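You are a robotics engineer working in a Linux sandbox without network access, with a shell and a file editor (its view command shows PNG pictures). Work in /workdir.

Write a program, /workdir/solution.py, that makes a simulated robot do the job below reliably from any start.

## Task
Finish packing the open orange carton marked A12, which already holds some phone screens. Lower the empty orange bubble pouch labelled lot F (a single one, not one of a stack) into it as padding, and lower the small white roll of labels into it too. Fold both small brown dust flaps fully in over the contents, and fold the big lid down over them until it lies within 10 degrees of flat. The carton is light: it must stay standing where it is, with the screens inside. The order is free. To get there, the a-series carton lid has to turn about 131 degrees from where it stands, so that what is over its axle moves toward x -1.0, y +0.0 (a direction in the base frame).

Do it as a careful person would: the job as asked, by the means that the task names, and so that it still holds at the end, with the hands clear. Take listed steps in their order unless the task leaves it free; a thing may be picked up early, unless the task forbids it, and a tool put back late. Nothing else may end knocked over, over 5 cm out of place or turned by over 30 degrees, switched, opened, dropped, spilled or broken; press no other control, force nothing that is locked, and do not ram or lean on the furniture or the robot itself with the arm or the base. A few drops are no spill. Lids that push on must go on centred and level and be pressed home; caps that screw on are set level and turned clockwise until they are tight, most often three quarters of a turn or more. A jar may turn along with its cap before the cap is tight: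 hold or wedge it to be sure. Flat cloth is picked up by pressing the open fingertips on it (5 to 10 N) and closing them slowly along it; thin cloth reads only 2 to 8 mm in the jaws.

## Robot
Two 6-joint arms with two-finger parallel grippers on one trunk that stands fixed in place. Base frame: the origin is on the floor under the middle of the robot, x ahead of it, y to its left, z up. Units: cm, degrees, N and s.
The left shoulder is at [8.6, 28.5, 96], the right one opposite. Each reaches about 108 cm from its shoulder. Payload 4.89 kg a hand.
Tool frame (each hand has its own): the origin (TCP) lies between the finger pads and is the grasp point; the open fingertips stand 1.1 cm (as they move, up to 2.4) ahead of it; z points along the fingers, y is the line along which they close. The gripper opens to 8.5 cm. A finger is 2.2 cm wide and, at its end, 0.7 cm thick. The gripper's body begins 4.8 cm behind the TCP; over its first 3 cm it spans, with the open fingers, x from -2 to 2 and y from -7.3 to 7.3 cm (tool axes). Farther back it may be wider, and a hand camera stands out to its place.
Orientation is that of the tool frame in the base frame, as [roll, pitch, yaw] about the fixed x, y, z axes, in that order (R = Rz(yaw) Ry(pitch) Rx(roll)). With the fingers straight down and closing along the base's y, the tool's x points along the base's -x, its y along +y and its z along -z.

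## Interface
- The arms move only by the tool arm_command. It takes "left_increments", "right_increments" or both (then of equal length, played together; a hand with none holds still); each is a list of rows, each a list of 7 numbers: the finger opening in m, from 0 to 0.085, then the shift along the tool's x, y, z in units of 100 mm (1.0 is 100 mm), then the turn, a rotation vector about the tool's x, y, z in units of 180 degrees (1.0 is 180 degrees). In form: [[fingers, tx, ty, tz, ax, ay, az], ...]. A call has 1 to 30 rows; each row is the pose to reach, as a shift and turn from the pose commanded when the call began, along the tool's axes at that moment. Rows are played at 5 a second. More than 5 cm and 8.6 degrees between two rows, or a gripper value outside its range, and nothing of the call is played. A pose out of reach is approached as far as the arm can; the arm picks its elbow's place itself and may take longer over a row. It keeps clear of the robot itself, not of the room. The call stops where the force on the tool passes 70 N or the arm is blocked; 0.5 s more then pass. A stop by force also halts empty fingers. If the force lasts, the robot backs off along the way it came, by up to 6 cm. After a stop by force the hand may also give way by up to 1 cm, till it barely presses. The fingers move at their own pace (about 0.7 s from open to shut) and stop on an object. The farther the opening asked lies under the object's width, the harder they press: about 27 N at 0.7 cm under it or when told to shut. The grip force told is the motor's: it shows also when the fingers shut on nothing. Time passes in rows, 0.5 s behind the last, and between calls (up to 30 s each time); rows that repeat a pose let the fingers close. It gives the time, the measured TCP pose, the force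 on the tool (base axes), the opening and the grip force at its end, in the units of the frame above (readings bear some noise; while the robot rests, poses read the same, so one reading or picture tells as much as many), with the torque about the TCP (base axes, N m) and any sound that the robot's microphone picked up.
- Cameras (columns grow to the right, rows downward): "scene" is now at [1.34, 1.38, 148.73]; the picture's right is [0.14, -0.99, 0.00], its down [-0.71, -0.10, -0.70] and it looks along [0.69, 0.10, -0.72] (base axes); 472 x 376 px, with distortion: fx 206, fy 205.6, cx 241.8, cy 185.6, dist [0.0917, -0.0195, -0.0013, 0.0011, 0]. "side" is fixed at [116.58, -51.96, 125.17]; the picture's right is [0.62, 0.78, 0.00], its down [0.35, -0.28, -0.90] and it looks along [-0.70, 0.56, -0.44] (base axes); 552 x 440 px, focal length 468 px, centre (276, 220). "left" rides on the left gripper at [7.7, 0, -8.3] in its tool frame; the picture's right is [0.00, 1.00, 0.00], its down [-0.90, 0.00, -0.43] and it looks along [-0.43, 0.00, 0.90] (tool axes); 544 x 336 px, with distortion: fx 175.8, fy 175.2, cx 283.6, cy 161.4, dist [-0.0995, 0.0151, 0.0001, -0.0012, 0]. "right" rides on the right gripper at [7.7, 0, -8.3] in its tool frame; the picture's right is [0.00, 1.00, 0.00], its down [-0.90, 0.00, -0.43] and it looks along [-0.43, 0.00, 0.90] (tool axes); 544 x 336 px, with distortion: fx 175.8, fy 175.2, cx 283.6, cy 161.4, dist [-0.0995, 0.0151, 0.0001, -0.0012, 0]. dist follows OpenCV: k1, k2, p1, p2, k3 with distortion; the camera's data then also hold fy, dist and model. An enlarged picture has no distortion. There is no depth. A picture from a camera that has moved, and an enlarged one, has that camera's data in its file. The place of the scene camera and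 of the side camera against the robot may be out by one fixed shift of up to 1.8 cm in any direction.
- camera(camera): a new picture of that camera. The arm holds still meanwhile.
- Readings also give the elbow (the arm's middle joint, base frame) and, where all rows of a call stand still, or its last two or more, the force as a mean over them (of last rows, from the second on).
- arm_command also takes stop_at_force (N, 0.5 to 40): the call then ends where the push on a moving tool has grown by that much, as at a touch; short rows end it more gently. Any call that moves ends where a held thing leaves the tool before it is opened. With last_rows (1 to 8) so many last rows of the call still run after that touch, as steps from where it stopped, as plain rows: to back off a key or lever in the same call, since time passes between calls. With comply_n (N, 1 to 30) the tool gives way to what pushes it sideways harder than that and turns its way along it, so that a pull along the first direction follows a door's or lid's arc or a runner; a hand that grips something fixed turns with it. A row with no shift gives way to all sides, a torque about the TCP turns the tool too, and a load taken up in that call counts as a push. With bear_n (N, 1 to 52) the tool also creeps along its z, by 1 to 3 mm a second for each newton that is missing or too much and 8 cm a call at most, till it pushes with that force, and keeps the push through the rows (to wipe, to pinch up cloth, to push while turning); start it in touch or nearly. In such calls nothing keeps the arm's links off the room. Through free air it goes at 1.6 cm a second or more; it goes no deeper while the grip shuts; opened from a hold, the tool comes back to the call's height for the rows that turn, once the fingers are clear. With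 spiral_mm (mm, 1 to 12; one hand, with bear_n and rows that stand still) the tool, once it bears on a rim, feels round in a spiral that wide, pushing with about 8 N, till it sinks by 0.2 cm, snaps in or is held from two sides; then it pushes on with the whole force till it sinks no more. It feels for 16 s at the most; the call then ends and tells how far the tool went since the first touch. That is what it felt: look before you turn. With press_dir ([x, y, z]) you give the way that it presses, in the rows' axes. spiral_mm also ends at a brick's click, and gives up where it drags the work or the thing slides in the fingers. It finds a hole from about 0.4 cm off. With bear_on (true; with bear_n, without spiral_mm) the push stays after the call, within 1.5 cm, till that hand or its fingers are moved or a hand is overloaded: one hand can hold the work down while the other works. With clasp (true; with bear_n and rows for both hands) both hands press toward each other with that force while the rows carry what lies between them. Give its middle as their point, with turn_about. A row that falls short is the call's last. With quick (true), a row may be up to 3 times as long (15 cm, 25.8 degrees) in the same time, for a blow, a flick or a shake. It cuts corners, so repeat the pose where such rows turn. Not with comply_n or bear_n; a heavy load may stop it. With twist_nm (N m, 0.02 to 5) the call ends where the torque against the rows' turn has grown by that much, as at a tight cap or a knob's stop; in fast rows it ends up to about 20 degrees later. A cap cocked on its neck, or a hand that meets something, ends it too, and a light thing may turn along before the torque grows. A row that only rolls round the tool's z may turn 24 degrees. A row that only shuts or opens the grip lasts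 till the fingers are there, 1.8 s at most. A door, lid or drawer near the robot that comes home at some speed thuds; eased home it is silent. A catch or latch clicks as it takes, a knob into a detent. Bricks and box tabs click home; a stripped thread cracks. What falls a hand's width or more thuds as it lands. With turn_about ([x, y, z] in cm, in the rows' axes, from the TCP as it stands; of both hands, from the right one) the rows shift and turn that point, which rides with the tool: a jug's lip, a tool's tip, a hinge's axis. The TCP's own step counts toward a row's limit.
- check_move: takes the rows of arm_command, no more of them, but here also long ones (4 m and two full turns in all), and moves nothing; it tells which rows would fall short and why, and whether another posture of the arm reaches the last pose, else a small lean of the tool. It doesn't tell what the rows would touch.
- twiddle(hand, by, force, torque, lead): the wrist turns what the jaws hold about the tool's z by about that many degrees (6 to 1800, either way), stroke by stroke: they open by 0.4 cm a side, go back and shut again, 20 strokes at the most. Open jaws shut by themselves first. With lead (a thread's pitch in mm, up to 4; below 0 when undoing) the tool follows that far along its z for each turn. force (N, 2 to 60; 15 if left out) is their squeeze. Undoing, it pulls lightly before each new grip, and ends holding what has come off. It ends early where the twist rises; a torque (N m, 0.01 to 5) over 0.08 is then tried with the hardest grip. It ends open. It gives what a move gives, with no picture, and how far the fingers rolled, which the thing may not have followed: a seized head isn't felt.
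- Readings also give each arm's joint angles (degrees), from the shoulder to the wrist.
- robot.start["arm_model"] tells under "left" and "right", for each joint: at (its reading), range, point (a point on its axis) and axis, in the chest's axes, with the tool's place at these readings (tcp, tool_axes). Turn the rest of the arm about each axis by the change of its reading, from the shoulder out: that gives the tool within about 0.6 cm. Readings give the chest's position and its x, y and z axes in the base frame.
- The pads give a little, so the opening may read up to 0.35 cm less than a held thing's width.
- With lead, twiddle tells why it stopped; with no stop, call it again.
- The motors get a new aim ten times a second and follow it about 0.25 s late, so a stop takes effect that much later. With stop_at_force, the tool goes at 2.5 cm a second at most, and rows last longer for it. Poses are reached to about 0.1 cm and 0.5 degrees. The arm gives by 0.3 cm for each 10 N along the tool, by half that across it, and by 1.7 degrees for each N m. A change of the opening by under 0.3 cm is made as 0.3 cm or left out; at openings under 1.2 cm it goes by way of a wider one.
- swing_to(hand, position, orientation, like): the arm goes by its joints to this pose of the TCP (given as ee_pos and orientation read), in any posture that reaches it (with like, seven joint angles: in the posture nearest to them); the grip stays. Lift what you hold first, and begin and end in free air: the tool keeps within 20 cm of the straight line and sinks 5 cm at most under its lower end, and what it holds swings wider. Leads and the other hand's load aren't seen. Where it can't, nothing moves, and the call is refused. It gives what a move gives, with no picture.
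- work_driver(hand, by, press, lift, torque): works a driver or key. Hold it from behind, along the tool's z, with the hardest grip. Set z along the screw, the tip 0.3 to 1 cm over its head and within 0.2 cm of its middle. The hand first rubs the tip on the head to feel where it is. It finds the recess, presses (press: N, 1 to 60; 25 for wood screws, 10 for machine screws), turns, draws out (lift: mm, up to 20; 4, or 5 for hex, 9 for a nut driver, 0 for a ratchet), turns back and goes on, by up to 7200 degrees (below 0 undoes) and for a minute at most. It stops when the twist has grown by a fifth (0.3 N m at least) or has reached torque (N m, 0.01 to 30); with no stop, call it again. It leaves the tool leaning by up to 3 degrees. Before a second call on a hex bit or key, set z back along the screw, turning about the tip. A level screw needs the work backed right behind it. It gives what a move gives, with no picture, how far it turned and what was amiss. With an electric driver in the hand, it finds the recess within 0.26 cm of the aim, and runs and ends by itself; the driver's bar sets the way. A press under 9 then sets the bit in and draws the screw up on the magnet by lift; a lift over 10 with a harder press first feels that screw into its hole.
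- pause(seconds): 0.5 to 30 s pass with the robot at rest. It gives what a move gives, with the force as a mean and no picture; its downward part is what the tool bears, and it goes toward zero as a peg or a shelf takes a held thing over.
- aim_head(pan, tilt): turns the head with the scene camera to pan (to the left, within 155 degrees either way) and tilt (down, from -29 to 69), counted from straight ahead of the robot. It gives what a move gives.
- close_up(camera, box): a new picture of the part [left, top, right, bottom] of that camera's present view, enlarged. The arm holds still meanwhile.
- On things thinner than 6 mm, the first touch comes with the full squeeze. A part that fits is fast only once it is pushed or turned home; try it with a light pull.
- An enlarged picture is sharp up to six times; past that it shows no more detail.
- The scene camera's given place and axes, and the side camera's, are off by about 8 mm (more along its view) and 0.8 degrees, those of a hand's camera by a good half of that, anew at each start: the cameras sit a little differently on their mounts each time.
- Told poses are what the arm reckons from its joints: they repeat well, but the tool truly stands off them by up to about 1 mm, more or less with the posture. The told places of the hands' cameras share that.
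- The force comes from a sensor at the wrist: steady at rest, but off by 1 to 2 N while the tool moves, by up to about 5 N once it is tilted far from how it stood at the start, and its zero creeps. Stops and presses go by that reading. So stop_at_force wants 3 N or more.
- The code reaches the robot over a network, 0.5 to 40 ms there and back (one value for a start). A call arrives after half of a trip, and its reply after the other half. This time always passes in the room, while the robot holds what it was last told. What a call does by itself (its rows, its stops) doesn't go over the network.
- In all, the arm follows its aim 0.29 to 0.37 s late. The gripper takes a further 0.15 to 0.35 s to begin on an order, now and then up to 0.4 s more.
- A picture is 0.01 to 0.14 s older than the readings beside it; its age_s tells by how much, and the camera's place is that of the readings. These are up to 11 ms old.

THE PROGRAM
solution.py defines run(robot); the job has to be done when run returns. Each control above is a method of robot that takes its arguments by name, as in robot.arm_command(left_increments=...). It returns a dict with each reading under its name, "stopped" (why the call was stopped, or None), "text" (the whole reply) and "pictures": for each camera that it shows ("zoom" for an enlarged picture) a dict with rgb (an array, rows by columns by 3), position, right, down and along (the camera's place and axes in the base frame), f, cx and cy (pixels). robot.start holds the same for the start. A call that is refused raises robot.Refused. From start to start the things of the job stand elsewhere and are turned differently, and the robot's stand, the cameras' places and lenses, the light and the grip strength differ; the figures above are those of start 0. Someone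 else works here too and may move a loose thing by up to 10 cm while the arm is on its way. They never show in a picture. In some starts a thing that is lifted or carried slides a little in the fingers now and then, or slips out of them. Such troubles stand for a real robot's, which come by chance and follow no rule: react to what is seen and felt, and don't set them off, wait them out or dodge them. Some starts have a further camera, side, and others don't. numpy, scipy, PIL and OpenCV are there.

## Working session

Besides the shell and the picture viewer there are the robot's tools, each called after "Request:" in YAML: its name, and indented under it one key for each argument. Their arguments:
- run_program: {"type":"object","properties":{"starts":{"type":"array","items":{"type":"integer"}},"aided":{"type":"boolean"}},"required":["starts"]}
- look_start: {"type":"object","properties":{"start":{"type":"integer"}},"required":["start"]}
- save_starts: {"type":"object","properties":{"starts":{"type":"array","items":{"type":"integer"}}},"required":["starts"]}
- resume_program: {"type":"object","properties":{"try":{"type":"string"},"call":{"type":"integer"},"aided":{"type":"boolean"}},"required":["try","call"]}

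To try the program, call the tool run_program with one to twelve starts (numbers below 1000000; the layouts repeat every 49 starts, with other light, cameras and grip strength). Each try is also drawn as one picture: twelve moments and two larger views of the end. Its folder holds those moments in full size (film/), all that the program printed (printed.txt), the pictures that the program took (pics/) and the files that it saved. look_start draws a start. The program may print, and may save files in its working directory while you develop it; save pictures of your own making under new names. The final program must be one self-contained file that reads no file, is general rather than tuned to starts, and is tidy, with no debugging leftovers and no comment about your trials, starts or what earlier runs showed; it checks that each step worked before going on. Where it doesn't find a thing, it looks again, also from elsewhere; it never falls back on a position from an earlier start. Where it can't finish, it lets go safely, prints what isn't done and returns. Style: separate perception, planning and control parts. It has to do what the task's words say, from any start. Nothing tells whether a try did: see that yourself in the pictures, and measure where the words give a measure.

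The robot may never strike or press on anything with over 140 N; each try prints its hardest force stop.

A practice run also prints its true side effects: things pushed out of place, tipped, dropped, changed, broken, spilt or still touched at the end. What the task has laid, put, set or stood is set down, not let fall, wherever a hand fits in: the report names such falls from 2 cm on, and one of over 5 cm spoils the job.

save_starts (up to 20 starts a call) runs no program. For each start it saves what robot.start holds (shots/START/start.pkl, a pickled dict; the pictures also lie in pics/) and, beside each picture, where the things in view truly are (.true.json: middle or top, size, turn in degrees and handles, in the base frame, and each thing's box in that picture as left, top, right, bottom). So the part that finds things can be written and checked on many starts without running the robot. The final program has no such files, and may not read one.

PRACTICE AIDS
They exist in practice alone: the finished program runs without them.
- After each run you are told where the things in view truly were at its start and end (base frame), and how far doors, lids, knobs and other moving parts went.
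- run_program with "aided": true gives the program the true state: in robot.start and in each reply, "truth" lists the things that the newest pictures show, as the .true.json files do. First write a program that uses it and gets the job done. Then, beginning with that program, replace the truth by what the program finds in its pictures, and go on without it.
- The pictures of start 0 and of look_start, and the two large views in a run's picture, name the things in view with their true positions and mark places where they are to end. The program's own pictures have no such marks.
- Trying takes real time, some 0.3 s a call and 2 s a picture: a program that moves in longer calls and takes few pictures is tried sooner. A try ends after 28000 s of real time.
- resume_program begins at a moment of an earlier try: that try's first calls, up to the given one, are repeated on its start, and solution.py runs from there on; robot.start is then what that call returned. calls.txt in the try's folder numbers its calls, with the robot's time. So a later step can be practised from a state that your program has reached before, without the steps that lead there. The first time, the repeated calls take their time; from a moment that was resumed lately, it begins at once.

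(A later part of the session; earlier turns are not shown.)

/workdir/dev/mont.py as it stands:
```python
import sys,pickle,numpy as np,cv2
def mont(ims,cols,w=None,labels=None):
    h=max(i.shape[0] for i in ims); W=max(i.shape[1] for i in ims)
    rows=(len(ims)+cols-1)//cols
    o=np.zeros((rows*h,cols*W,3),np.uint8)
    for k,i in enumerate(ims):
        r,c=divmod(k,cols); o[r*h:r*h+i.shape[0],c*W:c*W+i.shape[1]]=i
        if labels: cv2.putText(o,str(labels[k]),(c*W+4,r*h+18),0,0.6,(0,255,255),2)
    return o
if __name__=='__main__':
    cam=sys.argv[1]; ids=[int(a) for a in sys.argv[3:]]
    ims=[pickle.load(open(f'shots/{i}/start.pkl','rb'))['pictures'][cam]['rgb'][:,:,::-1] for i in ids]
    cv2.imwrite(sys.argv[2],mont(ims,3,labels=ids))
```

```bash
cd /workdir && cat dev/lib0.py && cat dev/summ.py dev/m.py && cat shots/0/pics/*scene*.true.json | head -c 6000
```

```text
import numpy as np, cv2, pickle, time
from scipy.spatial.transform import Rotation as Rot
np.set_printoptions(precision=2, suppress=True, linewidth=160)
X,Y,Z=np.eye(3)
def rot(axis,deg):
    a=np.asarray(axis,float); return Rot.from_rotvec(a/np.linalg.norm(a)*np.radians(deg)).as_matrix()
def down(yaw): return rot(Z,yaw)@np.diag([-1.,1,-1])
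def ang(A,B): return np.degrees(np.linalg.norm(Rot.from_matrix(A.T@B).as_rotvec()))
class Bot:
    def __init__(s,robot):
        s.r=robot; s.last=robot.start; s.cmd={}; s.grip={}; s.truth={}; s.n=0
        s.note(robot.start)
        for h in ('left','right'):
            s.cmd[h]=s.pose(h); s.grip[h]=min(8.5,s.last[h+'_width'])
    def note(s,rep):
        if 'left_ee_pos' in rep: s.last=rep
        for t in rep.get('truth',[]) if isinstance(rep.get('truth'),list) else (rep.get('truth') or {}).get('things',[]): s.truth[t['name']]=t
        return rep
    def pose(s,h): return np.array(s.last[h+'_ee_pos'],float),Rot.from_euler('xyz',s.last[h+'_orientation'],degrees=True).as_matrix()
    def force(s,h): return np.array(s.last[h+'_ft_force'])
    def path(s,h,wps,step=4.0,turn=7.0):
        p0,R0=s.cmd[h]; g0=s.grip[h]; out=[]
        for p,R,g in wps:
            p=p0 if p is None else np.asarray(p,float); R=R0 if R is None else R; g=g0 if g is None else g
            n=max(1,int(np.ceil(max(np.linalg.norm(p-p0)/step,ang(R0,R)/turn)-1e-6)))
            rv=Rot.from_matrix(R0.T@R).as_rotvec()
            for k in range(1,n+1):
                out.append((p0+(p-p0)*k/n,R0@Rot.from_rotvec(rv*k/n).as_matrix(),g0+(g-g0)*k/n))
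            p0,R0,g0=p,R,g
        return out
    def rows(s,h,poses):
        p0,R0=s.cmd[h]
        return [[float(np.clip(g/100,0,0.085))]+(R0.T@(p-p0)/10).tolist()+(Rot.from_matrix(R0.T@R).as_rotvec()/np.pi).tolist() for p,R,g in poses]
    def play(s,paths,**kw):
        n=max(len(v) for v in paths.values())
        paths={h:v+[v[-1]]*(n-len(v)) for h,v in paths.items()}
        for i in range(0,n,30):
            rep=s.note(s.r.arm_command(**{h+'_increments':s.rows(h,v[i:i+30]) for h,v in paths.items()},**kw))
            for h,v in paths.items():
                p,R,g=v[i:i+30][-1]; s.grip[h]=g
                mp,mR=s.pose(h)
                s.cmd[h]=(mp,mR) if rep['stopped'] or 'bear_n' in kw or np.linalg.norm(mp-p)>1.0 else (p,R)
            if rep['stopped']: print('  stopped:',rep['stopped']); break
        return rep
    def go(s,h,p=None,R=None,g=None,step=4.0,turn=7.0,**kw): return s.play({h:s.path(h,[(p,R,g)],step,turn)},**kw)
    def via(s,h,wps,step=4.0,turn=7.0,**kw): return s.play({h:s.path(h,wps,step,turn)},**kw)
    def fingers(s,h,g,n=1,**kw):
        p,R=s.cmd[h]; g0=s.grip[h]
        return s.play({h:[(p,R,g0+(g-g0)*k/n) for k in range(1,n+1)]},**kw)
    def show(s,h,tag=''):
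        l=s.last; print(f"{tag} t={l['time']} {h} p={l[h+'_ee_pos']} o={l[h+'_orientation']} F={l[h+'_ft_force']} T={l[h+'_wrist_torque']} w={l[h+'_width']} gf={l[h+'_finger_force']}")
    def pic(s,cam):
        rep=s.note(s.r.camera(camera=cam)); return rep['pictures'][cam]
    def zoom(s,cam,box):
        rep=s.note(s.r.close_up(camera=cam,box=[int(b) for b in box])); return rep['pictures']['zoom']
    def zoom_at(s,cam,P,radius,name=None):
        c=s.pic(cam) if cam in('left','right') else s.r.start.get('pictures',{}).get(cam) or s.cams[cam]
        uv=project(c,np.array([P]))[0]; d=np.dot(np.asarray(P)-c['position'],c['along']); r=radius*c['f']/d
        H,W=c['rgb'].shape[:2]
        z=s.zoom(cam,[max(0,uv[0]-r*1.25),max(0,uv[1]-r),min(W,uv[0]+r*1.25),min(H,uv[1]+r)])
        if name: save(name,z)
        return z
def save(name,c):
    cv2.imwrite(name+'.png',np.ascontiguousarray(c['rgb'][:,:,::-1])); pickle.dump(c,open(name+'.pkl','wb'))
def project(c,P):
    d=np.asarray(P,float)-c['position']; z=d@c['along']; x=d@c['right']/z; y=d@c['down']/z
    if 'dist' in c:
        k1,k2,p1,p2,k3=c['dist']; r=x*x+y*y; k=1+k1*r+k2*r*r+k3*r**3
        x,y=x*k+2*p1*x*y+p2*(r+2*x*x),y*k+p1*(r+2*y*y)+2*p2*x*y
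    return np.stack([c['cx']+c['f']*x,c['cy']+c.get('fy',c['f'])*y],-1)
import json,pickle,glob,numpy as np
def truth(i):
    d={}
    for f in glob.glob(f'shots/{i}/pics/*.true.json'):
        for t in json.load(open(f))['things']: d.setdefault(t['name'],t)
    return d
if __name__=='__main__':
  names=set()
  for i in range(49):
    d=truth(i); s=pickle.load(open(f'shots/{i}/start.pkl','rb'))
    names|=set(d)
    c=d['tuck-top a-series carton']; p=d.get('lot f pouch'); r=d.get('small label roll'); l=d['a-series carton lid']
    co=np.array(p['corners']); e=co[1]-co[0]; e2=co[2]-co[1]
    print(i,'C',c['centre'],c['size'],c['yaw'],'ax',l['axis'][:2],'lid',l['now'],d['near dust flap of the a-series carton']['now'],d['far dust flap of the a-series carton']['now'],'| P',p['centre'],round(np.linalg.norm(e),1),round(np.linalg.norm(e2),1),round(np.degrees(np.arctan2(e2[1],e2[0]))),'| R',r['centre'],r['size'][1:],'lamp',d.get('lamp head',{}).get('centre'), 'side' in s['pictures'])
  print(names)
import sys,cv2; sys.path.insert(0,'/workdir/dev')
from mont import mont
import os
out=sys.argv[1]; cols=int(sys.argv[2]); fs=sys.argv[3:]
sc=float(os.environ.get('S',1))
ims=[cv2.imread(f) for f in fs]
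if sc!=1: ims=[cv2.resize(i,None,fx=sc,fy=sc,interpolation=cv2.INTER_AREA if sc<1 else cv2.INTER_CUBIC) for i in ims]
cv2.imwrite(out,mont(ims,cols,labels=[os.path.basename(f)[:-4] for f in fs]))
{"time_s": 0.0, "things": [{"name": "lot f pouch", "centre": [83.9, -20.5, 75.4], "corners": [[90.8, -13.1, 75.4], [81.7, -10.7, 75.4], [77.0, -28.3, 75.4], [86.1, -30.7, 75.4]], "top_z": 75.8, "box": [284, 159, 325, 180]}, {"name": "tuck-top a-series carton", "centre": [68.9, 12.8, 80.1], "size": [10.2, 19.1, 10.3], "yaw": 0.0, "tilt": 0, "foot_top_z": [75.0, 85.3], "box": [209, 159, 256, 195]}, {"name": "small label roll", "centre": [66.9, -27.1, 76.8], "size": [8.0, 8.0, 3.6], "yaw": 10.0, "tilt": 0, "foot_top_z": [75.0, 78.6], "box": [312, 184, 334, 203]}, {"name": "near dust flap of the a-series carton", "centre": [68.7, 1.5, 86.7], "handles": [[68.8, -0.2, 88.0]], "moves": "turns", "axis": [1.0, -0.01, 0.0], "pivot": [68.8, 3.3, 85.3], "now": 142.1, "shut_open": [0.0, 150.0], "box": [255, 162, 265, 177]}, {"name": "far dust flap of the a-series carton", "centre": [68.9, 24.1, 86.7], "handles": [[69.0, 25.8, 88.0]], "moves": "turns", "axis": [-1.0, 0.01, 0.0], "pivot": [69.0, 22.3, 85.3], "now": 142.1, "shut_open": [0.0, 150.0], "box": [201, 157, 215, 173]}, {"name": "a-series carton lid", "centre": [77.6, 12.7, 88.9], "handles": [[81.0, 12.7, 92.3]], "moves": "turns", "axis": [0.01, 1.0, 0.0], "pivot": [74.0, 12.8, 85.5], "now": 135.4, "shut_open": [0.0, 175.0], "box": [215, 138, 259, 163]}, {"name": "lamp switch", "centre": [76.1, -32.4, 129.3], "handles": [[75.4, -32.7, 129.2]], "moves": "turns", "axis": [0.42, -0.91, 0.0], "pivot": [76.0, -32.5, 129.3], "now": 12.0, "shut_open": [-12.0, 12.0], "box": [395, 37, 405, 46]}, {"name": "lamp head", "centre": [80.1, -32.5, 128.8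], "handles": [[76.4, -35.2, 128.5]], "moves": "turns", "axis": [0.91, 0.42, 0.0], "pivot": [78.5, -29.0, 130.0], "now": -72.0, "shut_open": [0.0, -72.0], "box": [390, 20, 420, 49]}, {"name": "a-series carton tuck flap", "centre": [80.5, 12.7, 93.3], "moves": "turns", "axis": [0.01, 1.0, 0.0], "pivot": [81.0, 12.7, 92.4], "now": 18.0, "shut_open": [4.0, 90.0], "box": [217, 135, 258, 141]}, {"name": "protective film", "centre": [69.0, 13.1, 76.4], "corners": [[72.3, 4.9, 76.5], [71.3, 22.0, 76.4], [65.5, 20.7, 76.4], [65.4, 4.9, 76.4]], "top_z": 76.5, "own_corners": [[65.4, 4.9, 76.4], [72.3, 4.9, 76.5], [72.4, 20.6, 76.5], [65.5, 20.7, 76.4]], "lies_open": 1.0}, {"name": "lot f phone screen", "centre": [68.9, 12.8, 76.3], "size": [7.4, 16.3, 0.3], "yaw": -1.0, "tilt": 0, "foot_top_z": [76.1, 76.4]}]}
```

View /workdir/start0/pics/000_side.png

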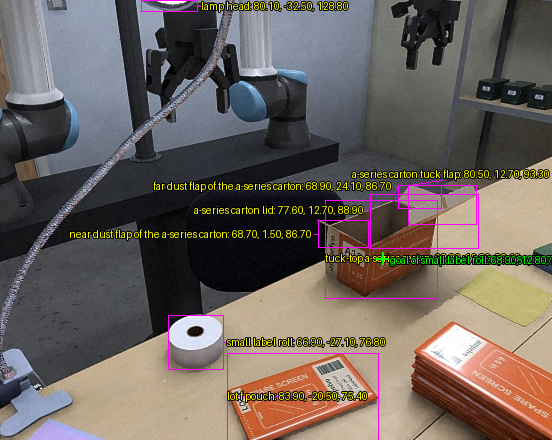

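View /workdir/start0/pics/000_scene.png

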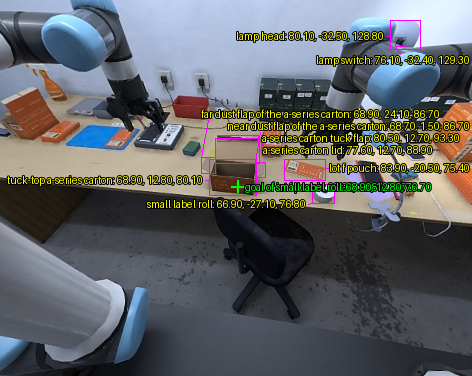

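```bash
cd /workdir && python3 dev/summ.py; ls runs runs/*; cat dev/e7.py dev/e8.py dev/feas.py
```

```text
0 C [68.9, 12.8, 80.1] [10.2, 19.1, 10.3] 0.0 ax [0.01, 1.0] lid 135.4 142.1 142.1 | P [83.9, -20.5, 75.4] 9.4 18.2 -105 | R [66.9, -27.1, 76.8] [8.0, 3.6] lamp [80.1, -32.5, 128.8] True
1 C [64.4, 11.2, 80.1] [10.2, 19.1, 10.3] 0.0 ax [-0.01, 1.0] lid 135.4 142.1 142.1 | P [78.9, -20.5, 75.4] 9.4 18.2 -105 | R [68.4, -5.2, 76.8] [8.0, 3.6] lamp None True
2 C [75.0, 15.0, 80.1] [10.2, 19.1, 10.3] 0.0 ax [0.0, 1.0] lid 135.4 142.1 142.1 | P [83.9, -15.5, 75.4] 9.4 18.2 -105 | R [67.8, -16.4, 76.8] [8.0, 3.6] lamp None True
3 C [75.0, 15.0, 80.1] [10.2, 19.1, 10.3] 0.0 ax [0.0, 1.0] lid 135.4 142.1 142.1 | P [83.9, -15.5, 75.4] 9.4 18.2 -105 | R [64.4, -15.0, 76.8] [8.0, 3.6] lamp [80.1, -27.5, 128.8] True
4 C [80.0, 5.0, 80.1] [10.2, 19.1, 10.3] 0.0 ax [0.0, 1.0] lid 135.4 142.1 142.1 | P [88.9, -25.5, 75.4] 9.4 18.2 -105 | R [68.4, 1.1, 76.8] [8.0, 3.6] lamp [85.1, -37.5, 128.8] True
5 C [70.0, 10.0, 80.1] [10.2, 19.1, 10.3] 0.0 ax [0.0, 1.0] lid 135.4 142.1 142.1 | P [78.9, -20.5, 75.4] 9.4 18.2 -105 | R [62.1, -6.8, 76.8] [8.0, 3.6] lamp None True
6 C [75.0, 5.0, 80.1] [10.2, 19.1, 10.3] 0.0 ax [0.0, 1.0] lid 135.4 142.1 142.1 | P [83.9, -25.5, 75.4] 9.4 18.2 -105 | R [67.7, -30.9, 76.8] [8.0, 3.6] lamp [80.1, -37.5, 128.8] True
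7 C [73.2, 9.1, 80.1] [10.2, 19.1, 10.3] 90.0 ax [-1.0, -0.01] lid 135.4 142.1 142.1 | P [83.9, -15.5, 75.4] 9.4 18.2 -105 | R [64.3, -19.1, 76.8] [8.0, 3.6] lamp [80.1, -27.5, 128.8] True
8 C [80.0, 10.0, 80.1] [10.2, 19.1, 10.3] 0.0 ax [0.0, 1.0] lid 135.4 142.1 142.1 | P [88.9, -20.5, 75.4] 9.4 18.2 -105 | R [75.7, -30.2, 76.8] [8.0, 3.6] lamp [85.1, -32.5, 128.8] True
9 C [80.0, 5.0, 80.1] [10.2, 19.1, 10.3] 0.0 ax [0.0, 1.0] lid 135.4 142.1 142.1 | P [88.9, -25.5, 75.4] 9.4 18.2 -105 | R [71.2, -10.5, 76.8] [8.0, 3.6] lamp None True
10 C [75.0, 15.0, 80.1] [10.2, 19.1, 10.3] 0.0 ax [0.0, 1.0] lid 135.4 142.1 142.1 | P [83.9, -15.5, 75.4] 9.4 18.2 -105 | R [70.9, -11.4, 76.8] [8.0, 3.6] lamp [80.1, -27.5, 128.8] True
11 C [80.0, 10.0, 80.1] [10.2, 19.1, 10.3] 0.0 ax [0.0, 1.0] lid 135.4 142.1 142.1 | P [88.9, -20.5, 75.4] 9.4 18.2 -105 | R [70.4, -11.1, 76.8] [8.0, 3.6] lamp [85.1, -32.5, 128.8] True
12 C [75.0, 10.0, 80.1] [10.2, 19.1, 10.3] 0.0 ax [0.0, 1.0] lid 135.4 142.1 142.1 | P [83.9, -20.5, 75.4] 9.4 18.2 -105 | R [66.7, -17.8, 76.8] [8.0, 3.6] lamp None True
13 C [75.0, 15.0, 80.1] [10.2, 19.1, 10.3] 0.0 ax [0.0, 1.0] lid 135.4 142.1 142.1 | P [83.9, -15.5, 75.4] 9.4 18.2 -105 | R [63.0, -5.3, 76.8] [8.0, 3.6] lamp None True
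14 C [75.0, 10.0, 80.1] [10.2, 19.1, 10.3] 0.0 ax [0.0, 1.0] lid 135.4 142.1 142.1 | P [83.9, -20.5, 75.4] 9.4 18.2 -105 | R [71.3, -16.5, 76.8] [8.0, 3.6] lamp [80.1, -32.5, 128.8] True
15 C [70.0, 10.0, 80.1] [10.2, 19.1, 10.3] 0.0 ax [0.0, 1.0] lid 135.4 142.1 142.1 | P [78.9, -20.5, 75.4] 9.4 18.2 -105 | R [62.1, -5.0, 76.8] [8.0, 3.6] lamp [75.1, -32.5, 128.8] True
16 C [75.0, 10.0, 80.1] [10.2, 19.1, 10.3] 0.0 ax [0.0, 1.0] lid 135.4 142.1 142.1 | P [83.9, -20.5, 75.4] 9.4 18.2 -105 | R [63.8, -6.8, 76.8] [8.0, 3.6] lamp [80.1, -32.5, 128.8] True
17 C [75.0, 15.0, 80.1] [10.2, 19.1, 10.3] 0.0 ax [0.0, 1.0] lid 135.4 142.1 142.1 | P [83.9, -15.5, 75.4] 9.4 18.2 -105 | R [69.2, -22.3, 76.8] [8.0, 3.6] lamp [80.1, -27.5, 128.8] True
18 C [70.0, 10.0, 80.1] [10.2, 19.1, 10.3] 0.0 ax [0.0, 1.0] lid 135.4 142.1 142.1 | P [78.9, -20.5, 75.4] 9.4 18.2 -105 | R [58.1, -7.4, 76.8] [8.0, 3.6] lamp [75.1, -32.5, 128.8] True
19 C [75.0, 5.0, 80.1] [10.2, 19.1, 10.3] 0.0 ax [0.0, 1.0] lid 135.4 142.1 142.1 | P [83.9, -25.5, 75.4] 9.4 18.2 -105 | R [70.2, -21.7, 76.8] [8.0, 3.6] lamp None True
20 C [70.0, 15.0, 80.1] [10.2, 19.1, 10.3] 0.0 ax [0.0, 1.0] lid 135.4 142.1 142.1 | P [78.9, -15.5, 75.4] 9.4 18.2 -105 | R [65.9, -13.0, 76.8] [8.0, 3.6] lamp None True
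21 C [75.0, 10.0, 80.1] [10.2, 19.1, 10.3] 0.0 ax [0.0, 1.0] lid 135.4 142.1 142.1 | P [83.9, -20.5, 75.4] 9.4 18.2 -105 | R [63.9, -17.7, 76.8] [8.0, 3.6] lamp [80.1, -32.5, 128.8] True
22 C [70.0, 10.0, 80.1] [10.2, 19.1, 10.3] 0.0 ax [0.0, 1.0] lid 135.4 142.1 142.1 | P [78.9, -20.5, 75.4] 9.4 18.2 -105 | R [62.4, -27.7, 76.8] [8.0, 3.6] lamp None True
23 C [80.0, 5.0, 80.1] [10.2, 19.1, 10.3] 0.0 ax [0.0, 1.0] lid 135.4 142.1 142.1 | P [88.9, -25.5, 75.4] 9.4 18.2 -105 | R [73.0, -28.8, 76.8] [8.0, 3.6] lamp [85.1, -37.5, 128.8] True
24 C [70.0, 10.0, 80.1] [10.2, 19.1, 10.3] 0.0 ax [0.0, 1.0] lid 135.4 142.1 142.1 | P [78.9, -20.5, 75.4] 9.4 18.2 -105 | R [59.7, -16.4, 76.8] [8.0, 3.6] lamp [75.1, -32.5, 128.8] True
25 C [75.0, 10.0, 80.1] [10.2, 19.1, 10.3] 0.0 ax [0.0, 1.0] lid 135.4 142.1 142.1 | P [83.9, -20.5, 75.4] 9.4 18.2 -105 | R [67.0, -24.6, 76.8] [8.0, 3.6] lamp None True
26 C [75.0, 10.0, 80.1] [10.2, 19.1, 10.3] 0.0 ax [0.0, 1.0] lid 135.4 142.1 142.1 | P [83.9, -20.5, 75.4] 9.4 18.2 -105 | R [66.9, -19.3, 76.8] [8.0, 3.6] lamp [80.1, -32.5, 128.8] True
27 C [75.0, 10.0, 80.1] [10.2, 19.1, 10.3] 0.0 ax [0.0, 1.0] lid 135.4 142.1 142.1 | P [83.9, -20.5, 75.4] 9.4 18.2 -105 | R [68.6, -10.7, 76.8] [8.0, 3.6] lamp None True
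28 C [80.0, 10.0, 80.1] [10.2, 19.1, 10.3] 0.0 ax [0.0, 1.0] lid 135.4 142.1 142.1 | P [88.9, -20.5, 75.4] 9.4 18.2 -105 | R [69.2, -6.6, 76.8] [8.0, 3.6] lamp [85.1, -32.5, 128.8] True
29 C [70.0, 5.0, 80.1] [10.2, 19.1, 10.3] 0.0 ax [0.0, 1.0] lid 135.4 142.1 142.1 | P [78.9, -25.5, 75.4] 9.4 18.2 -105 | R [59.9, -27.0, 76.8] [8.0, 3.6] lamp [75.1, -37.5, 128.8] True
30 C [80.0, 5.0, 80.1] [10.2, 19.1, 10.3] 0.0 ax [0.0, 1.0] lid 135.4 142.1 142.1 | P [88.9, -25.5, 75.4] 9.4 18.2 -105 | R [70.5, -12.8, 76.8] [8.0, 3.6] lamp [85.1, -37.5, 128.8] True
31 C [80.0, 10.0, 80.1] [10.2, 19.1, 10.3] 0.0 ax [0.0, 1.0] lid 135.4 142.1 142.1 | P [88.9, -20.5, 75.4] 9.4 18.2 -105 | R [69.4, -10.8, 76.8] [8.0, 3.6] lamp [85.1, -32.5, 128.8] True
32 C [70.0, 10.0, 80.1] [10.2, 19.1, 10.3] 0.0 ax [0.0, 1.0] lid 135.4 142.1 142.1 | P [78.9, -20.5, 75.4] 9.4 18.2 -105 | R [65.5, -12.7, 76.8] [8.0, 3.6] lamp [75.1, -32.5, 128.8] True
33 C [70.0, 5.0, 80.1] [10.2, 19.1, 10.3] 0.0 ax [0.0, 1.0] lid 135.4 142.1 142.1 | P [78.9, -25.5, 75.4] 9.4 18.2 -105 | R [60.6, -29.5, 76.8] [8.0, 3.6] lamp [75.1, -37.5, 128.8] True
34 C [75.0, 15.0, 80.1] [10.2, 19.1, 10.3] 0.0 ax [0.0, 1.0] lid 135.4 142.1 142.1 | P [83.9, -15.5, 75.4] 9.4 18.2 -105 | R [65.1, -10.7, 76.8] [8.0, 3.6] lamp None True
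35 C [82.8, -10.2, 80.1] [10.2, 19.1, 10.3] 90.0 ax [-1.0, 0.01] lid 135.4 142.1 142.1 | P [88.9, -25.5, 75.4] 9.4 18.2 -105 | R [70.2, -31.7, 76.8] [8.0, 3.6] lamp [85.1, -37.5, 128.8] True
36 C [75.0, 5.0, 80.1] [10.2, 19.1, 10.3] 0.0 ax [0.0, 1.0] lid 135.4 142.1 142.1 | P [83.9, -25.5, 75.4] 9.4 18.2 -105 | R [70.5, -17.4, 76.8] [8.0, 3.6] lamp [80.1, -37.5, 128.8] True
37 C [70.0, 10.0, 80.1] [10.2, 19.1, 10.3] 0.0 ax [0.0, 1.0] lid 135.4 142.1 142.1 | P [78.9, -20.5, 75.4] 9.4 18.2 -105 | R [63.5, -25.5, 76.8] [8.0, 3.6] lamp [75.1, -32.5, 128.8] True
38 C [70.0, 10.0, 80.1] [10.2, 19.1, 10.3] 0.0 ax [0.0, 1.0] lid 135.4 142.1 142.1 | P [78.9, -20.5, 75.4] 9.4 18.2 -105 | R [62.6, -21.7, 76.8] [8.0, 3.6] lamp [75.1, -32.5, 128.8] True
39 C [75.0, 10.0, 80.1] [10.2, 19.1, 10.3] 0.0 ax [0.0, 1.0] lid 135.4 142.1 142.1 | P [83.9, -20.5, 75.4] 9.4 18.2 -105 | R [69.2, -10.2, 76.8] [8.0, 3.6] lamp None True
40 C [75.0, 5.0, 80.1] [10.2, 19.1, 10.3] 0.0 ax [0.0, 1.0] lid 135.4 142.1 142.1 | P [83.9, -25.5, 75.4] 9.4 18.2 -105 | R [70.8, -14.4, 76.8] [8.0, 3.6] lamp [80.1, -37.5, 128.8] True
41 C [75.0, 5.0, 80.1] [10.2, 19.1, 10.3] 0.0 ax [0.0, 1.0] lid 135.4 142.1 142.1 | P [83.9, -25.5, 75.4] 9.4 18.2 -105 | R [63.6, -12.6, 76.8] [8.0, 3.6] lamp [80.1, -37.5, 128.8] True
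42 C [80.0, 10.0, 80.1] [10.2, 19.1, 10.3] 0.0 ax [0.0, 1.0] lid 135.4 142.1 142.1 | P [88.9, -20.5, 75.4] 9.4 18.2 -105 | R [76.7, -25.2, 76.8] [8.0, 3.6] lamp [85.1, -32.5, 128.8] True
43 C [70.0, 5.0, 80.1] [10.2, 19.1, 10.3] 0.0 ax [0.0, 1.0] lid 135.4 142.1 142.1 | P [78.9, -25.5, 75.4] 9.4 18.2 -105 | R [61.9, -17.4, 76.8] [8.0, 3.6] lamp None True
44 C [76.0, -6.2, 80.1] [10.2, 19.1, 10.3] -180.0 ax [0.01, -1.0] lid 135.4 142.1 142.1 | P [88.9, -20.5, 75.4] 9.4 18.2 -105 | R [74.6, -22.9, 76.8] [8.0, 3.6] lamp [85.1, -32.5, 128.8] True
45 C [77.2, 15.9, 80.1] [10.2, 19.1, 10.3] -179.0 ax [0.01, -1.0] lid 135.4 142.1 142.1 | P [83.9, -20.5, 75.4] 9.4 18.2 -105 | R [65.6, -26.4, 76.8] [8.0, 3.6] lamp None True
46 C [80.0, 15.0, 80.1] [10.2, 19.1, 10.3] 0.0 ax [0.0, 1.0] lid 135.4 142.1 142.1 | P [88.9, -15.5, 75.4] 9.4 18.2 -105 | R [76.8, -13.4, 76.8] [8.0, 3.6] lamp None True
47 C [80.0, 15.0, 80.1] [10.2, 19.1, 10.3] 0.0 ax [0.0, 1.0] lid 135.4 142.1 142.1 | P [88.9, -15.5, 75.4] 9.4 18.2 -105 | R [74.1, -26.7, 76.8] [8.0, 3.6] lamp [85.1, -27.5, 128.8] True
48 C [75.0, 10.0, 80.1] [10.2, 19.1, 10.3] 0.0 ax [0.0, 1.0] lid 135.4 142.1 142.1 | P [83.9, -20.5, 75.4] 9.4 18.2 -105 | R [65.5, -30.5, 76.8] [8.0, 3.6] lamp [80.1, -32.5, 128.8] True
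{'microfibre cloth', 'sponge', 'small label roll', 'a-series carton tuck flap', 'lot f phone screen', 'far dust flap of the a-series carton', 'rubber band', 'a-series carton lid', 'protective film', 'tuck-top a-series carton', 'lamp switch', 'near dust flap of the a-series carton', 'lamp head', 'lot f pouch'}
runs:
004_start0
005_start20
006_start20
007_start20
008_start0
009_start0
010_start0
011_start20
012_start20

runs/004_start0:
calls.txt
film
film.png
pics
printed.txt
solution.py
z_left_carton.pkl
z_left_carton.png
z_right_pouch.pkl
z_right_pouch.png
z_right_roll.pkl
z_right_roll.png
z_scene_carton.pkl
z_scene_carton.png
z_scene_pouch.pkl
z_scene_pouch.png
z_side_carton.pkl
z_side_carton.png
z_side_p0.pkl
z_side_p0.png
z_side_p1.pkl
z_side_p1.png
z_side_p2.pkl
z_side_p2.png

runs/005_start20:
calls.txt
film
film.png
pics
printed.txt
solution.py
z_grip.pkl
z_grip.png
z_left_pouch.pkl
z_left_pouch.png
z_side_p0.pkl
z_side_p0.png
z_side_p1.pkl
z_side_p1.png
z_side_p2.pkl
z_side_p2.png
z_side_p3.pkl
z_side_p3.png

runs/006_start20:
calls.txt
film
film.png
pics
printed.txt
solution.py
z_flap-1.pkl
z_flap-1.png
z_flap1.pkl
z_flap1.png
z_flapb-1.pkl
z_flapb-1.png
z_flapb1.pkl
z_flapb1.png

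runs/007_start20:
calls.txt
film
film.png
pics
printed.txt
solution.py
z_lid0.pkl
z_lid0.png
z_lid10.pkl
z_lid10.png
z_lid20.pkl
z_lid20.png
z_lidb.pkl
z_lidb.png

runs/008_start0:
calls.txt
film
film.png
l0.pkl
l0.png
l1.pkl
l1.png
l2.pkl
l2.png
lz0.pkl
lz0.png
lz1.pkl
lz1.png
lz2.pkl
lz2.png
pics
printed.txt
s0.pkl
s0.png
s1.pkl
s1.png
solution.py

runs/009_start0:
calls.txt
ch0.pkl
ch0.png
ch1.pkl
ch1.png
film
film.png
l0.pkl
l0.png
l1.pkl
l1.png
l2.pkl
l2.png
la0.pkl
la0.png
la1.pkl
la1.png
la2.pkl
la2.png
lb0.pkl
lb0.png
lb1.pkl
lb1.png
lb2.pkl
lb2.png
pics
printed.txt
solution.py

runs/010_start0:
calls.txt
f0.pkl
f0.png
film
film.png
g0.pkl
g0.png
g1.pkl
g1.png
g2.pkl
g2.png
g3.pkl
g3.png
pics
printed.txt
solution.py

runs/011_start20:
calls.txt
film
film.png
p1.pkl
p1.png
p1h.pkl
p1h.png
p2.pkl
p2.png
p3.pkl
p3.png
p4.pkl
p4.png
pics
printed.txt
r1h.pkl
r1h.png
r3.pkl
r3.png
r4.pkl
r4.png
solution.py

runs/012_start20:
aa.pkl
aa.png
ab.pkl
ab.png
ba.pkl
ba.png
bb.pkl
bb.png
ca.pkl
ca.png
calls.txt
cb.pkl
cb.png
db.pkl
db.png
film
film.png
pics
printed.txt
solution.py
NF,FF,LID,TUCK,CAR='near dust flap of the a-series carton','far dust flap of the a-series carton','a-series carton lid','a-series carton tuck flap','tuck-top a-series carton'
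def ha(yaw,t): return down(yaw)@rot(Y,-t)
def hd(a): return np.array([np.cos(np.radians(a)),np.sin(np.radians(a)),0])
h='left'
def pp(b,tag): print(tag,b.truth['lot f pouch'],b.truth[CAR]['centre'],b.truth['small label roll']['centre'],b.truth['small label roll']['tilt'])
def top(b,C,name):
    b.go(h,b.cmd[h][0]*[1,1,0]+[0,0,100]); b.go(h,[C[0]+3,C[1],100],down(0),8.5); b.zoom_at(h,C,12,name); pp(b,name)
def pouch(b,C,t,err,zend):
    P=np.array(b.truth['lot f pouch']['centre']); co=np.array(b.truth['lot f pouch']['corners']); e=co[1]-co[2]; yaw=np.degrees(np.arctan2(e[1],e[0]))-90
    R=ha(yaw,t); G=P+[0,0,0.4]-R[:,2]*1.6+Z*1.1*np.sin(np.radians(t))+hd(yaw)*1.1*(t>3)
    b.via(h,[(b.cmd[h][0]*[1,1,0]+[0,0,102],None,7),(G+Z*24,R,7),(G+Z*1.2,R,7)])
    b.go(h,G-Z*1.5,step=0.3,stop_at_force=5); b.show(h,'touch'); print(G)
    b.fingers(h,0,n=12,bear_n=7,press_dir=(R.T@-Z).tolist()); b.show(h,'pinch'); G=b.cmd[h][0]
    b.go(h,G+Z*19,step=2); b.show(h,'lift'); b.zoom_at('side',b.cmd[h][0]-Z*3,9,'p1'); save('p1h',b.pic(h)); pp(b,'hang')
    off=rot(Z,-yaw)@(G-P)*[1,1,0]; Q=np.array([C[0]+err,C[1],97])+off
    b.go(h,Q,ha(0,t))
    b.go(h,Q*[1,1,0]+Z*87,step=1); b.zoom_at('side',C+Z*5,9,'p2'); pp(b,'half')
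    b.go(h,Q*[1,1,0]+Z*zend,step=0.5,stop_at_force=4); b.show(h,'down'); b.zoom_at('side',C+Z*5,9,'p3'); pp(b,'down')
    b.fingers(h,7,n=6); pp(b,'open')
    top(b,C,'p4')
def roll(b,C,t):
    Rr=np.array(b.truth['small label roll']['centre']); R=ha(-20,t); G=Rr+Z*0.3
    b.via(h,[(b.cmd[h][0]*[1,1,0]+[0,0,102],None,8.5),(G+Z*24,R,8.5),(G+Z*5,R,8.5)])
    b.go(h,G,step=0.5,stop_at_force=5); b.show(h,'around')
    b.fingers(h,7.2); b.show(h,'grip')
    b.go(h,G+Z*19,step=2); b.show(h,'lift'); save('r1h',b.pic(h))
    Q=np.array([C[0],C[1],96]); b.go(h,Q,ha(0,t)); b.go(h,Q-Z*12,step=2)
    b.go(h,Q-Z*20,step=0.3,stop_at_force=4); b.show(h,'down'); b.zoom_at('side',C+Z*5,9,'r3'); pp(b,'down')
    b.fingers(h,8.5); top(b,C,'r4')
def run(robot):
    b=Bot(robot); T=b.truth; C=np.array(T[CAR]['centre'])
    b.go('right',[35,-55,110],down(0))
    if ORDER: roll(b,C,10); pouch(b,C,25,-0.4,83.0)
    else: pouch(b,C,18,-0.4,79.6); roll(b,C,10)
def pinch(b,yawoff,t,w,tag,spread=True):
    b.pic('scene'); b.pic('side')
    P=np.array(b.truth['lot f pouch']['centre']); co=np.array(b.truth['lot f pouch']['corners']); e=co[1]-co[2]; yaw=np.degrees(np.arctan2(e[1],e[0]))-90+yawoff
    R=ha(yaw,t); tip=np.sqrt(5.7**2-(w/2-.6)**2)-3.3; G=P+[0,0,0.4]-R[:,2]*tip+Z*1.1*np.sin(np.radians(abs(t)))+hd(yaw)*1.1*np.sign(t)*np.cos(np.radians(t))
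    b.via(h,[(b.cmd[h][0]*[1,1,0]+[0,0,90],None,w),(G+Z*12,R,w),(G+Z*1.0,R,w)])
    b.go(h,G-Z*1.5,step=0.3,stop_at_force=5); b.show(h,'touch'); print(G)
    b.fingers(h,0,n=12,bear_n=7,press_dir=(R.T@-Z).tolist()); b.show(h,'pinch'); G=b.cmd[h][0]
    b.go(h,G+Z*10,step=2); b.show(h,'lift'); b.zoom_at(h,b.cmd[h][0]-Z*3,9,tag+'a'); pp(b,'hang')
    b.go(h,G+Z*1,step=1); b.go(h,G-Z*2,step=0.3,stop_at_force=4); b.show(h,'down')
    if spread: b.fingers(h,w+1,n=12,bear_n=5,press_dir=(R.T@-Z).tolist())
    else: b.fingers(h,w,n=6)
    b.show(h,'open'); b.go(h,G+Z*10,step=2);b.fingers(h,8.5); b.zoom_at(h,P,10,tag+'b'); pp(b,'laid')
def run(robot):
    b=Bot(robot); T=b.truth; C=np.array(T[CAR]['centre'])
    b.go('right',[35,-55,110],down(0)); b.go(h,[70,-5,103],down(0)); b.go(h,[76,-15,95],down(0))
    pinch(b,0,15,5,'a'); pinch(b,-40,35,6,'b');  pinch(b,-90,30,5,'c',False)
    P=np.array(b.truth['lot f pouch']['centre']); R=ha(-40,40); G=P+[0,0,0.4]-R[:,2]*2+Z*0.7+hd(-40)*0.8
    b.via(h,[(G+Z*10,R,5),(G+Z*1,R,5)]); b.go(h,G-Z*1.5,step=0.3,stop_at_force=4); b.show(h,'touch')
    b.go(h,b.cmd[h][0]+[3,-6,0],ha(-25,40),step=0.7,bear_n=4,press_dir=(R.T@-Z).tolist()); b.show(h,'drag')
    b.go(h,b.cmd[h][0]+Z*10,g=8.5); b.zoom_at(h,P+[3,-6,0],12,'db'); pp(b,'dragged')
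import sys,pickle; sys.path.insert(0,'dev')
exec(open('src/10_model.py').read())
from summ import truth
np.set_printoptions(precision=1,suppress=True,linewidth=170)
def place(balls,P,R): return np.concatenate([np.einsum('nij,mj->nmi',R,balls[:,:3])+P[:,None],np.broadcast_to(balls[None,:,3:],(len(P),len(balls),1))],2)
def gap(a,b): return (np.linalg.norm(a[:,:,None,:3]-b[None,None,:,:3],axis=-1)-a[:,:,None,3]-b[None,None,:,3]).min((1,2))
def ev(arm,poses,w,lamp,carton):
    P=np.array([p.p for p in poses]); R=np.array([p.R for p in poses])
    L,sl=arm.links(P,R); B=place(body_balls(w),P,R); F=place(finger_balls(w),P,R); H=np.concatenate([B,F],1)
    lam=min(gap(L,lamp).min(),gap(B,lamp).min())
    ch=min((pl.distance(H[...,:3])-H[...,3]).min() for pl in carton.plates())
    cl=min((pl.distance(L[...,:3])-L[...,3]).min() for pl in carton.plates())
    low=(L[...,2]-L[...,3]).min()-BENCH_Z; lowb=(B[...,2]-B[...,3]).min()-BENCH_Z
    return min(sl.min()-1,lam-2.5,(ch-0.5)*3,cl-2,low-8,lowb-1.5),(sl.min(),lam,ch,cl,low,lowb)
if __name__=='__main__':
  s=pickle.load(open('shots/0/start.pkl','rb')); arms=[Arm(n,s) for n in('right','left')]
  print(vars(arms[0])); print(arms[0].links(np.array([s['right_ee_pos']]),hand_axes(0)[None])[0][0][[7,19]],s['right_elbow'])
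  for i in range(49):
    d=truth(i); c=d['tuck-top a-series carton']; C=Carton(np.r_[c['centre'][:2],75],c['yaw']); P=np.r_[d['lot f pouch']['centre'][:2],75]; Rr=np.r_[d['small label roll']['centre'][:2],75]
    lamp=lamp_balls(P+[58.8-83.9,-51.3+20.5,0],0); out=[]
    for arm in arms:
        pl={}
        for t in range(-30,31,5):
          for kind,w,z in(('p',5.0,4.6),('r',8.5,5.6)):
            pl[kind,t]=max(ev(arm,[Pose(C.middle+Z*zz+heading(C.yaw+90)*a+heading(C.yaw+f)*o,hand_axes(C.yaw+f,t)) for zz in(z,z+7,z+16)],w,lamp,C)[0] for f in(0,180) for a in(-1,0,1) for o in (0,))
        gp={t:max(ev(arm,[Pose(P+Z*zz+heading(75)*a,hand_axes(-15+f,t)) for zz in(2.6,10)],7,lamp,C)[0] for f in(0,180) for a in (0,2)) for t in range(-30,31,5)}
        gr={t:max(ev(arm,[Pose(Rr+Z*zz,hand_axes(f,t)) for zz in(2.8,10)],8.5,lamp,C)[0] for f in range(0,360,30)) for t in range(-30,31,5)}
        bp=max((min(gp[t],pl['p',t]),t) for t in gp); br=max((min(gr[t],pl['r',t]),t) for t in gr)
        out.append(f"{arm.name} pouch {bp[0]:5.1f} t{bp[1]:3d} (g {max(gp.values()):5.1f} p {max(pl['p',t] for t in gp):5.1f}) roll {br[0]:5.1f} t{br[1]:3d} (g {max(gr.values()):5.1f})")
    print(i,' | '.join(out))
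```

```bash
cd /workdir && python3 - <<'E'
import pickle,numpy as np
np.set_printoptions(precision=1,suppress=True,linewidth=170)
S=[pickle.load(open(f'shots/{i}/start.pkl','rb')) for i in range(49)]
for k in('left_ee_pos','right_ee_pos','left_orientation','right_orientation','head pan, tilt','chest position'):
    a=np.array([s[k] for s in S]); print(k,a.min(0),a.max(0))
print(S[0].keys()); print(S[0]['arm_model']['left'])
print({k:v for k,v in S[0]['pictures']['left'].items() if k!='rgb'})
print([s['pictures']['left']['rgb'].shape for s in S[:12]],[round(s['pictures']['left']['f']) for s in S[:12]])
print([s['pictures']['scene']['rgb'].shape for s in S[:12]],[round(s['pictures']['scene']['f']) for s in S[:12]])
print([s['pictures']['scene']['position'] for s in S[:12]])
E
cat runs/011_start20/printed.txt | cut -c1-330; cat runs/011_start20/calls.txt | cut -c1-150
```

```text
left_ee_pos [ 46.2  10.5 107.8] [ 64.5  41.1 118.8]
right_ee_pos [ 45.5 -35.6 107.8] [ 62.3  -7.5 118.5]
left_orientation [-180.    -0.1 -180. ] [180.    0.1 180. ]
right_orientation [-180.    -0.1 -180. ] [180.    0.1 180. ]
head pan, tilt [-16.   28.1] [12.7 52.9]
chest position [-0. -0. 96.] [ 0.  0. 96.]
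dict_keys(['stopped', 'text', 'time', 'left_ee_pos', 'left_orientation', 'left_ft_force', 'left_wrist_torque', 'left_width', 'left_finger_force', 'left_joint angles', 'left_elbow', 'right_ee_pos', 'right_orientation', 'right_ft_force', 'right_wrist_torque', 'right_width', 'right_finger_force', 'right_joint angles', 'right_elbow', 'chest position', 'chest axes', 'head pan, tilt', 'pictures', 'arm_model'])
{'at': [-10.96, -0.84, 0.0, 96.28, 95.45, 89.98, -10.99], 'range': [[-170.0, 170.0], [-95.0, 112.0], [0.0, 0.0], [2.0, 164.0], [-66.0, 273.0], [-170.0, 170.0], [-175.0, 175.0]], 'point': [[6.0, 42.0, 0.0], [8.62, 28.45, 0.0], [8.62, 28.45, 0.0], [5.52, 41.19, 42.5], [43.83, 48.61, 38.78], [46.25, 36.14, 38.78], [56.07, 38.04, 28.79]], 'axis': [[0.0, 0.0, -1.0], [-0.1901, 0.9818, 0.0], [0.0, 0.0, 0.0], [-0.1901, 0.9818, 0.0], [0.1901, -0.9818, 0.0], [0.9818, 0.1901, 0.0002], [-0.0003, 0.0004, 1.0]], 'slides': [False, False, False, False, False, False, False], 'tcp': [56.07, 38.04, 14.58], 'tool_axes': [[-1.0, 0.0005, -0.0003], [0.0005, 1.0, -0.0004], [0.0003, -0.0004, -1.0]]}
{'position': array([ 48.4,  38.1, 118.8]), 'right': array([0., 1., 0.]), 'down': array([ 0.9, -0. ,  0.4]), 'along': array([ 0.4,  0. , -0.9]), 'f': 175.8, 'cx': 283.6, 'cy': 161.4, 'fy': 175.2, 'dist': array([-0.1,  0. ,  0. , -0. ,  0. ]), 'model': 'radial', 'age_s': 0.022}
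[(336, 544, 3), (336, 544, 3), (336, 544, 3), (336, 544, 3), (336, 544, 3), (336, 544, 3), (336, 544, 3), (336, 544, 3), (336, 544, 3), (336, 544, 3), (336, 544, 3), (336, 544, 3)] [176, 176, 176, 176, 176, 176, 176, 176, 176, 176, 176, 176]
[(376, 472, 3), (376, 472, 3), (376, 472, 3), (376, 472, 3), (376, 472, 3), (376, 472, 3), (376, 472, 3), (376, 472, 3), (376, 472, 3), (376, 472, 3), (376, 472, 3), (376, 472, 3)] [206, 214, 199, 177, 168, 172, 178, 196, 179, 224, 230, 229]
[array([  1.3,   1.4, 148.7]), array([  0.9,  -0.1, 148.1]), array([  1.3,  -0.5, 148.5]), array([  2.3,   2.4, 150.8]), array([  1.5,  -2.9, 149.4]), array([  2.3,  -1.3, 150.4]), array([  1.5,  -2.1, 149.2]), array([  2.5,  -0.3, 150.6]), array([  0.8,  -2. , 148.1]), array([  1.7,  -1.2, 149.3]), array([  2.4,  -0.8, 150.5]), array([  1.2,  -1.2, 148.5])]
  stopped: stopped in row 8 (left hand): the force on the tool changed by as much as was asked; the commanded pose now lies on the row's line, as far along as the tool got
touch t=10.5 left p=[79.48, -15.69, 77.35] o=[-179.8, 18.1, 165.3] F=[-0.5, -1.3, 2.5] T=[0.13, -0.03, 0.05] w=7.03 gf=0.3
[ 79.49 -15.66  77.66]
pinch t=14.5 left p=[79.48, -15.68, 78.14] o=[-179.9, 18.0, 165.3] F=[0.0, -0.7, 7.7] T=[0.09, 0.1, 0.03] w=0.89 gf=27.1
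lift t=17.1 left p=[79.43, -15.67, 96.75] o=[-179.9, 17.9, 165.2] F=[0.2, -0.8, 0.0] T=[0.12, 0.02, 0.01] w=0.89 gf=27.0
hang {'name': 'lot f pouch', 'centre': [78.8, -15.8, 93.2], 'corners': [[84.3, -12.2, 90.5], [75.3, -10.1, 91.3], [72.2, -18.2, 91.5], [80.1, -22.7, 90.5]], 'top_z': 97.7} [70.0, 15.0, 80.1] [65.9, -13.0, 76.8] 0
half {'name': 'lot f pouch', 'centre': [69.9, 14.8, 83.2], 'corners': [[73.1, 9.2, 79.5], [74.3, 19.5, 80.5], [65.2, 19.9, 81.8], [65.2, 9.5, 83.0]], 'top_z': 87.6} [70.0, 15.0, 80.1] [65.9, -13.0, 76.8] 0
  stopped: stopped in row 15 (left hand): the force on the tool changed by as much as was asked; the commanded pose now lies on the row's line, as far along as the tool got
down t=26.3 left p=[70.33, 15.01, 79.64] o=[-179.9, 18.1, 179.6] F=[-0.1, -0.6, 3.1] T=[0.08, -0.03, -0.04] w=0.89 gf=26.2
down {'name': 'lot f pouch', 'centre': [69.9, 14.8, 77.4], 'corners': [[73.5, 7.9, 77.0], [74.4, 20.5, 76.9], [65.2, 20.3, 77.3], [65.2, 9.9, 79.0]], 'top_z': 80.6} [70.0, 15.0, 80.1] [65.9, -13.0, 76.8] 0
open {'name': 'lot f pouch', 'centre': [70.0, 14.9, 77.6], 'corners': [[74.6, 7.1, 77.5], [74.6, 21.9, 77.7], [65.4, 22.3, 78.0], [65.3, 7.2, 78.0]], 'top_z': 79.8} [70.0, 15.0, 80.1] [65.9, -13.0, 76.8] 0
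p4 {'name': 'lot f pouch', 'centre': [70.0, 14.9, 77.6], 'corners': [[74.6, 7.1, 77.5], [74.6, 21.9, 77.7], [65.4, 22.3, 78.0], [65.3, 7.2, 78.0]], 'top_z': 79.8} [70.0, 15.0, 80.1] [65.9, -13.0, 76.8] 0
  stopped: stopped in row 6 (left hand): the force on the tool changed by as much as was asked; the commanded pose now lies on the row's line, as far along as the tool got
around t=37.5 left p=[65.98, -12.98, 79.9] o=[-180.0, 9.8, 160.2] F=[0.3, 0.0, 0.6] T=[0.05, 0.05, 0.0] w=8.51 gf=0.1
grip t=38.7 left p=[66.03, -13.07, 80.25] o=[-179.4, 9.9, 160.3] F=[0.2, -1.0, 6.6] T=[-0.18, 0.21, 0.0] w=7.33 gf=2.1
lift t=41.1 left p=[65.93, -13.04, 96.15] o=[-180.0, 9.8, 160.2] F=[0.5, -0.7, 0.0] T=[0.11, 0.05, 0.02] w=7.22 gf=0.2
  stopped: stopped in row 21 (left hand): the force on the tool changed by as much as was asked; the commanded pose now lies on the row's line, as far along as the tool got
down t=49.9 left p=[70.05, 15.01, 78.61] o=[-180.0, 10.0, 180.0] F=[0.3, -0.6, 2.2] T=[0.1, 0.05, 0.01] w=7.25 gf=0.6
down {'name': 'lot f pouch', 'centre': [70.0, 14.8, 77.4], 'corners': [[74.6, 7.0, 77.5], [74.6, 21.9, 77.5], [65.4, 22.4, 77.6], [65.2, 7.2, 77.4]], 'top_z': 79.5} [70.0, 15.0, 80.1] [61.4, -15.6, 76.8] 0
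r4 {'name': 'lot f pouch', 'centre': [70.0, 14.8, 77.5], 'corners': [[74.6, 7.0, 77.4], [74.7, 21.9, 77.5], [65.4, 22.4, 78.0], [65.3, 7.1, 77.9]], 'top_z': 79.8} [70.0, 15.0, 80.1] [61.4, -15.6, 76.8] 0
1 3.2 s arm_command
2 8.4 s arm_command
3 10.5 s arm_command
4 14.5 s arm_command
5 17.1 s arm_command
6 17.1 s close_up
7 17.1 s camera
8 19.7 s arm_command
9 22.4 s arm_command
10 22.4 s close_up
11 26.3 s arm_command
12 26.3 s close_up
13 29.3 s arm_command
14 31.1 s arm_command
15 32.3 s arm_command
16 32.3 s camera
17 32.3 s close_up
18 35.7 s arm_command
19 37.5 s arm_command
20 38.7 s arm_command
21 41.1 s arm_command
22 41.1 s camera
23 43.3 s arm_command
24 45.1 s arm_command
25 49.9 s arm_command
26 49.9 s close_up
27 51.1 s arm_command
28 52.9 s arm_command
29 53.9 s arm_command
30 53.9 s camera
31 53.9 s close_up
```

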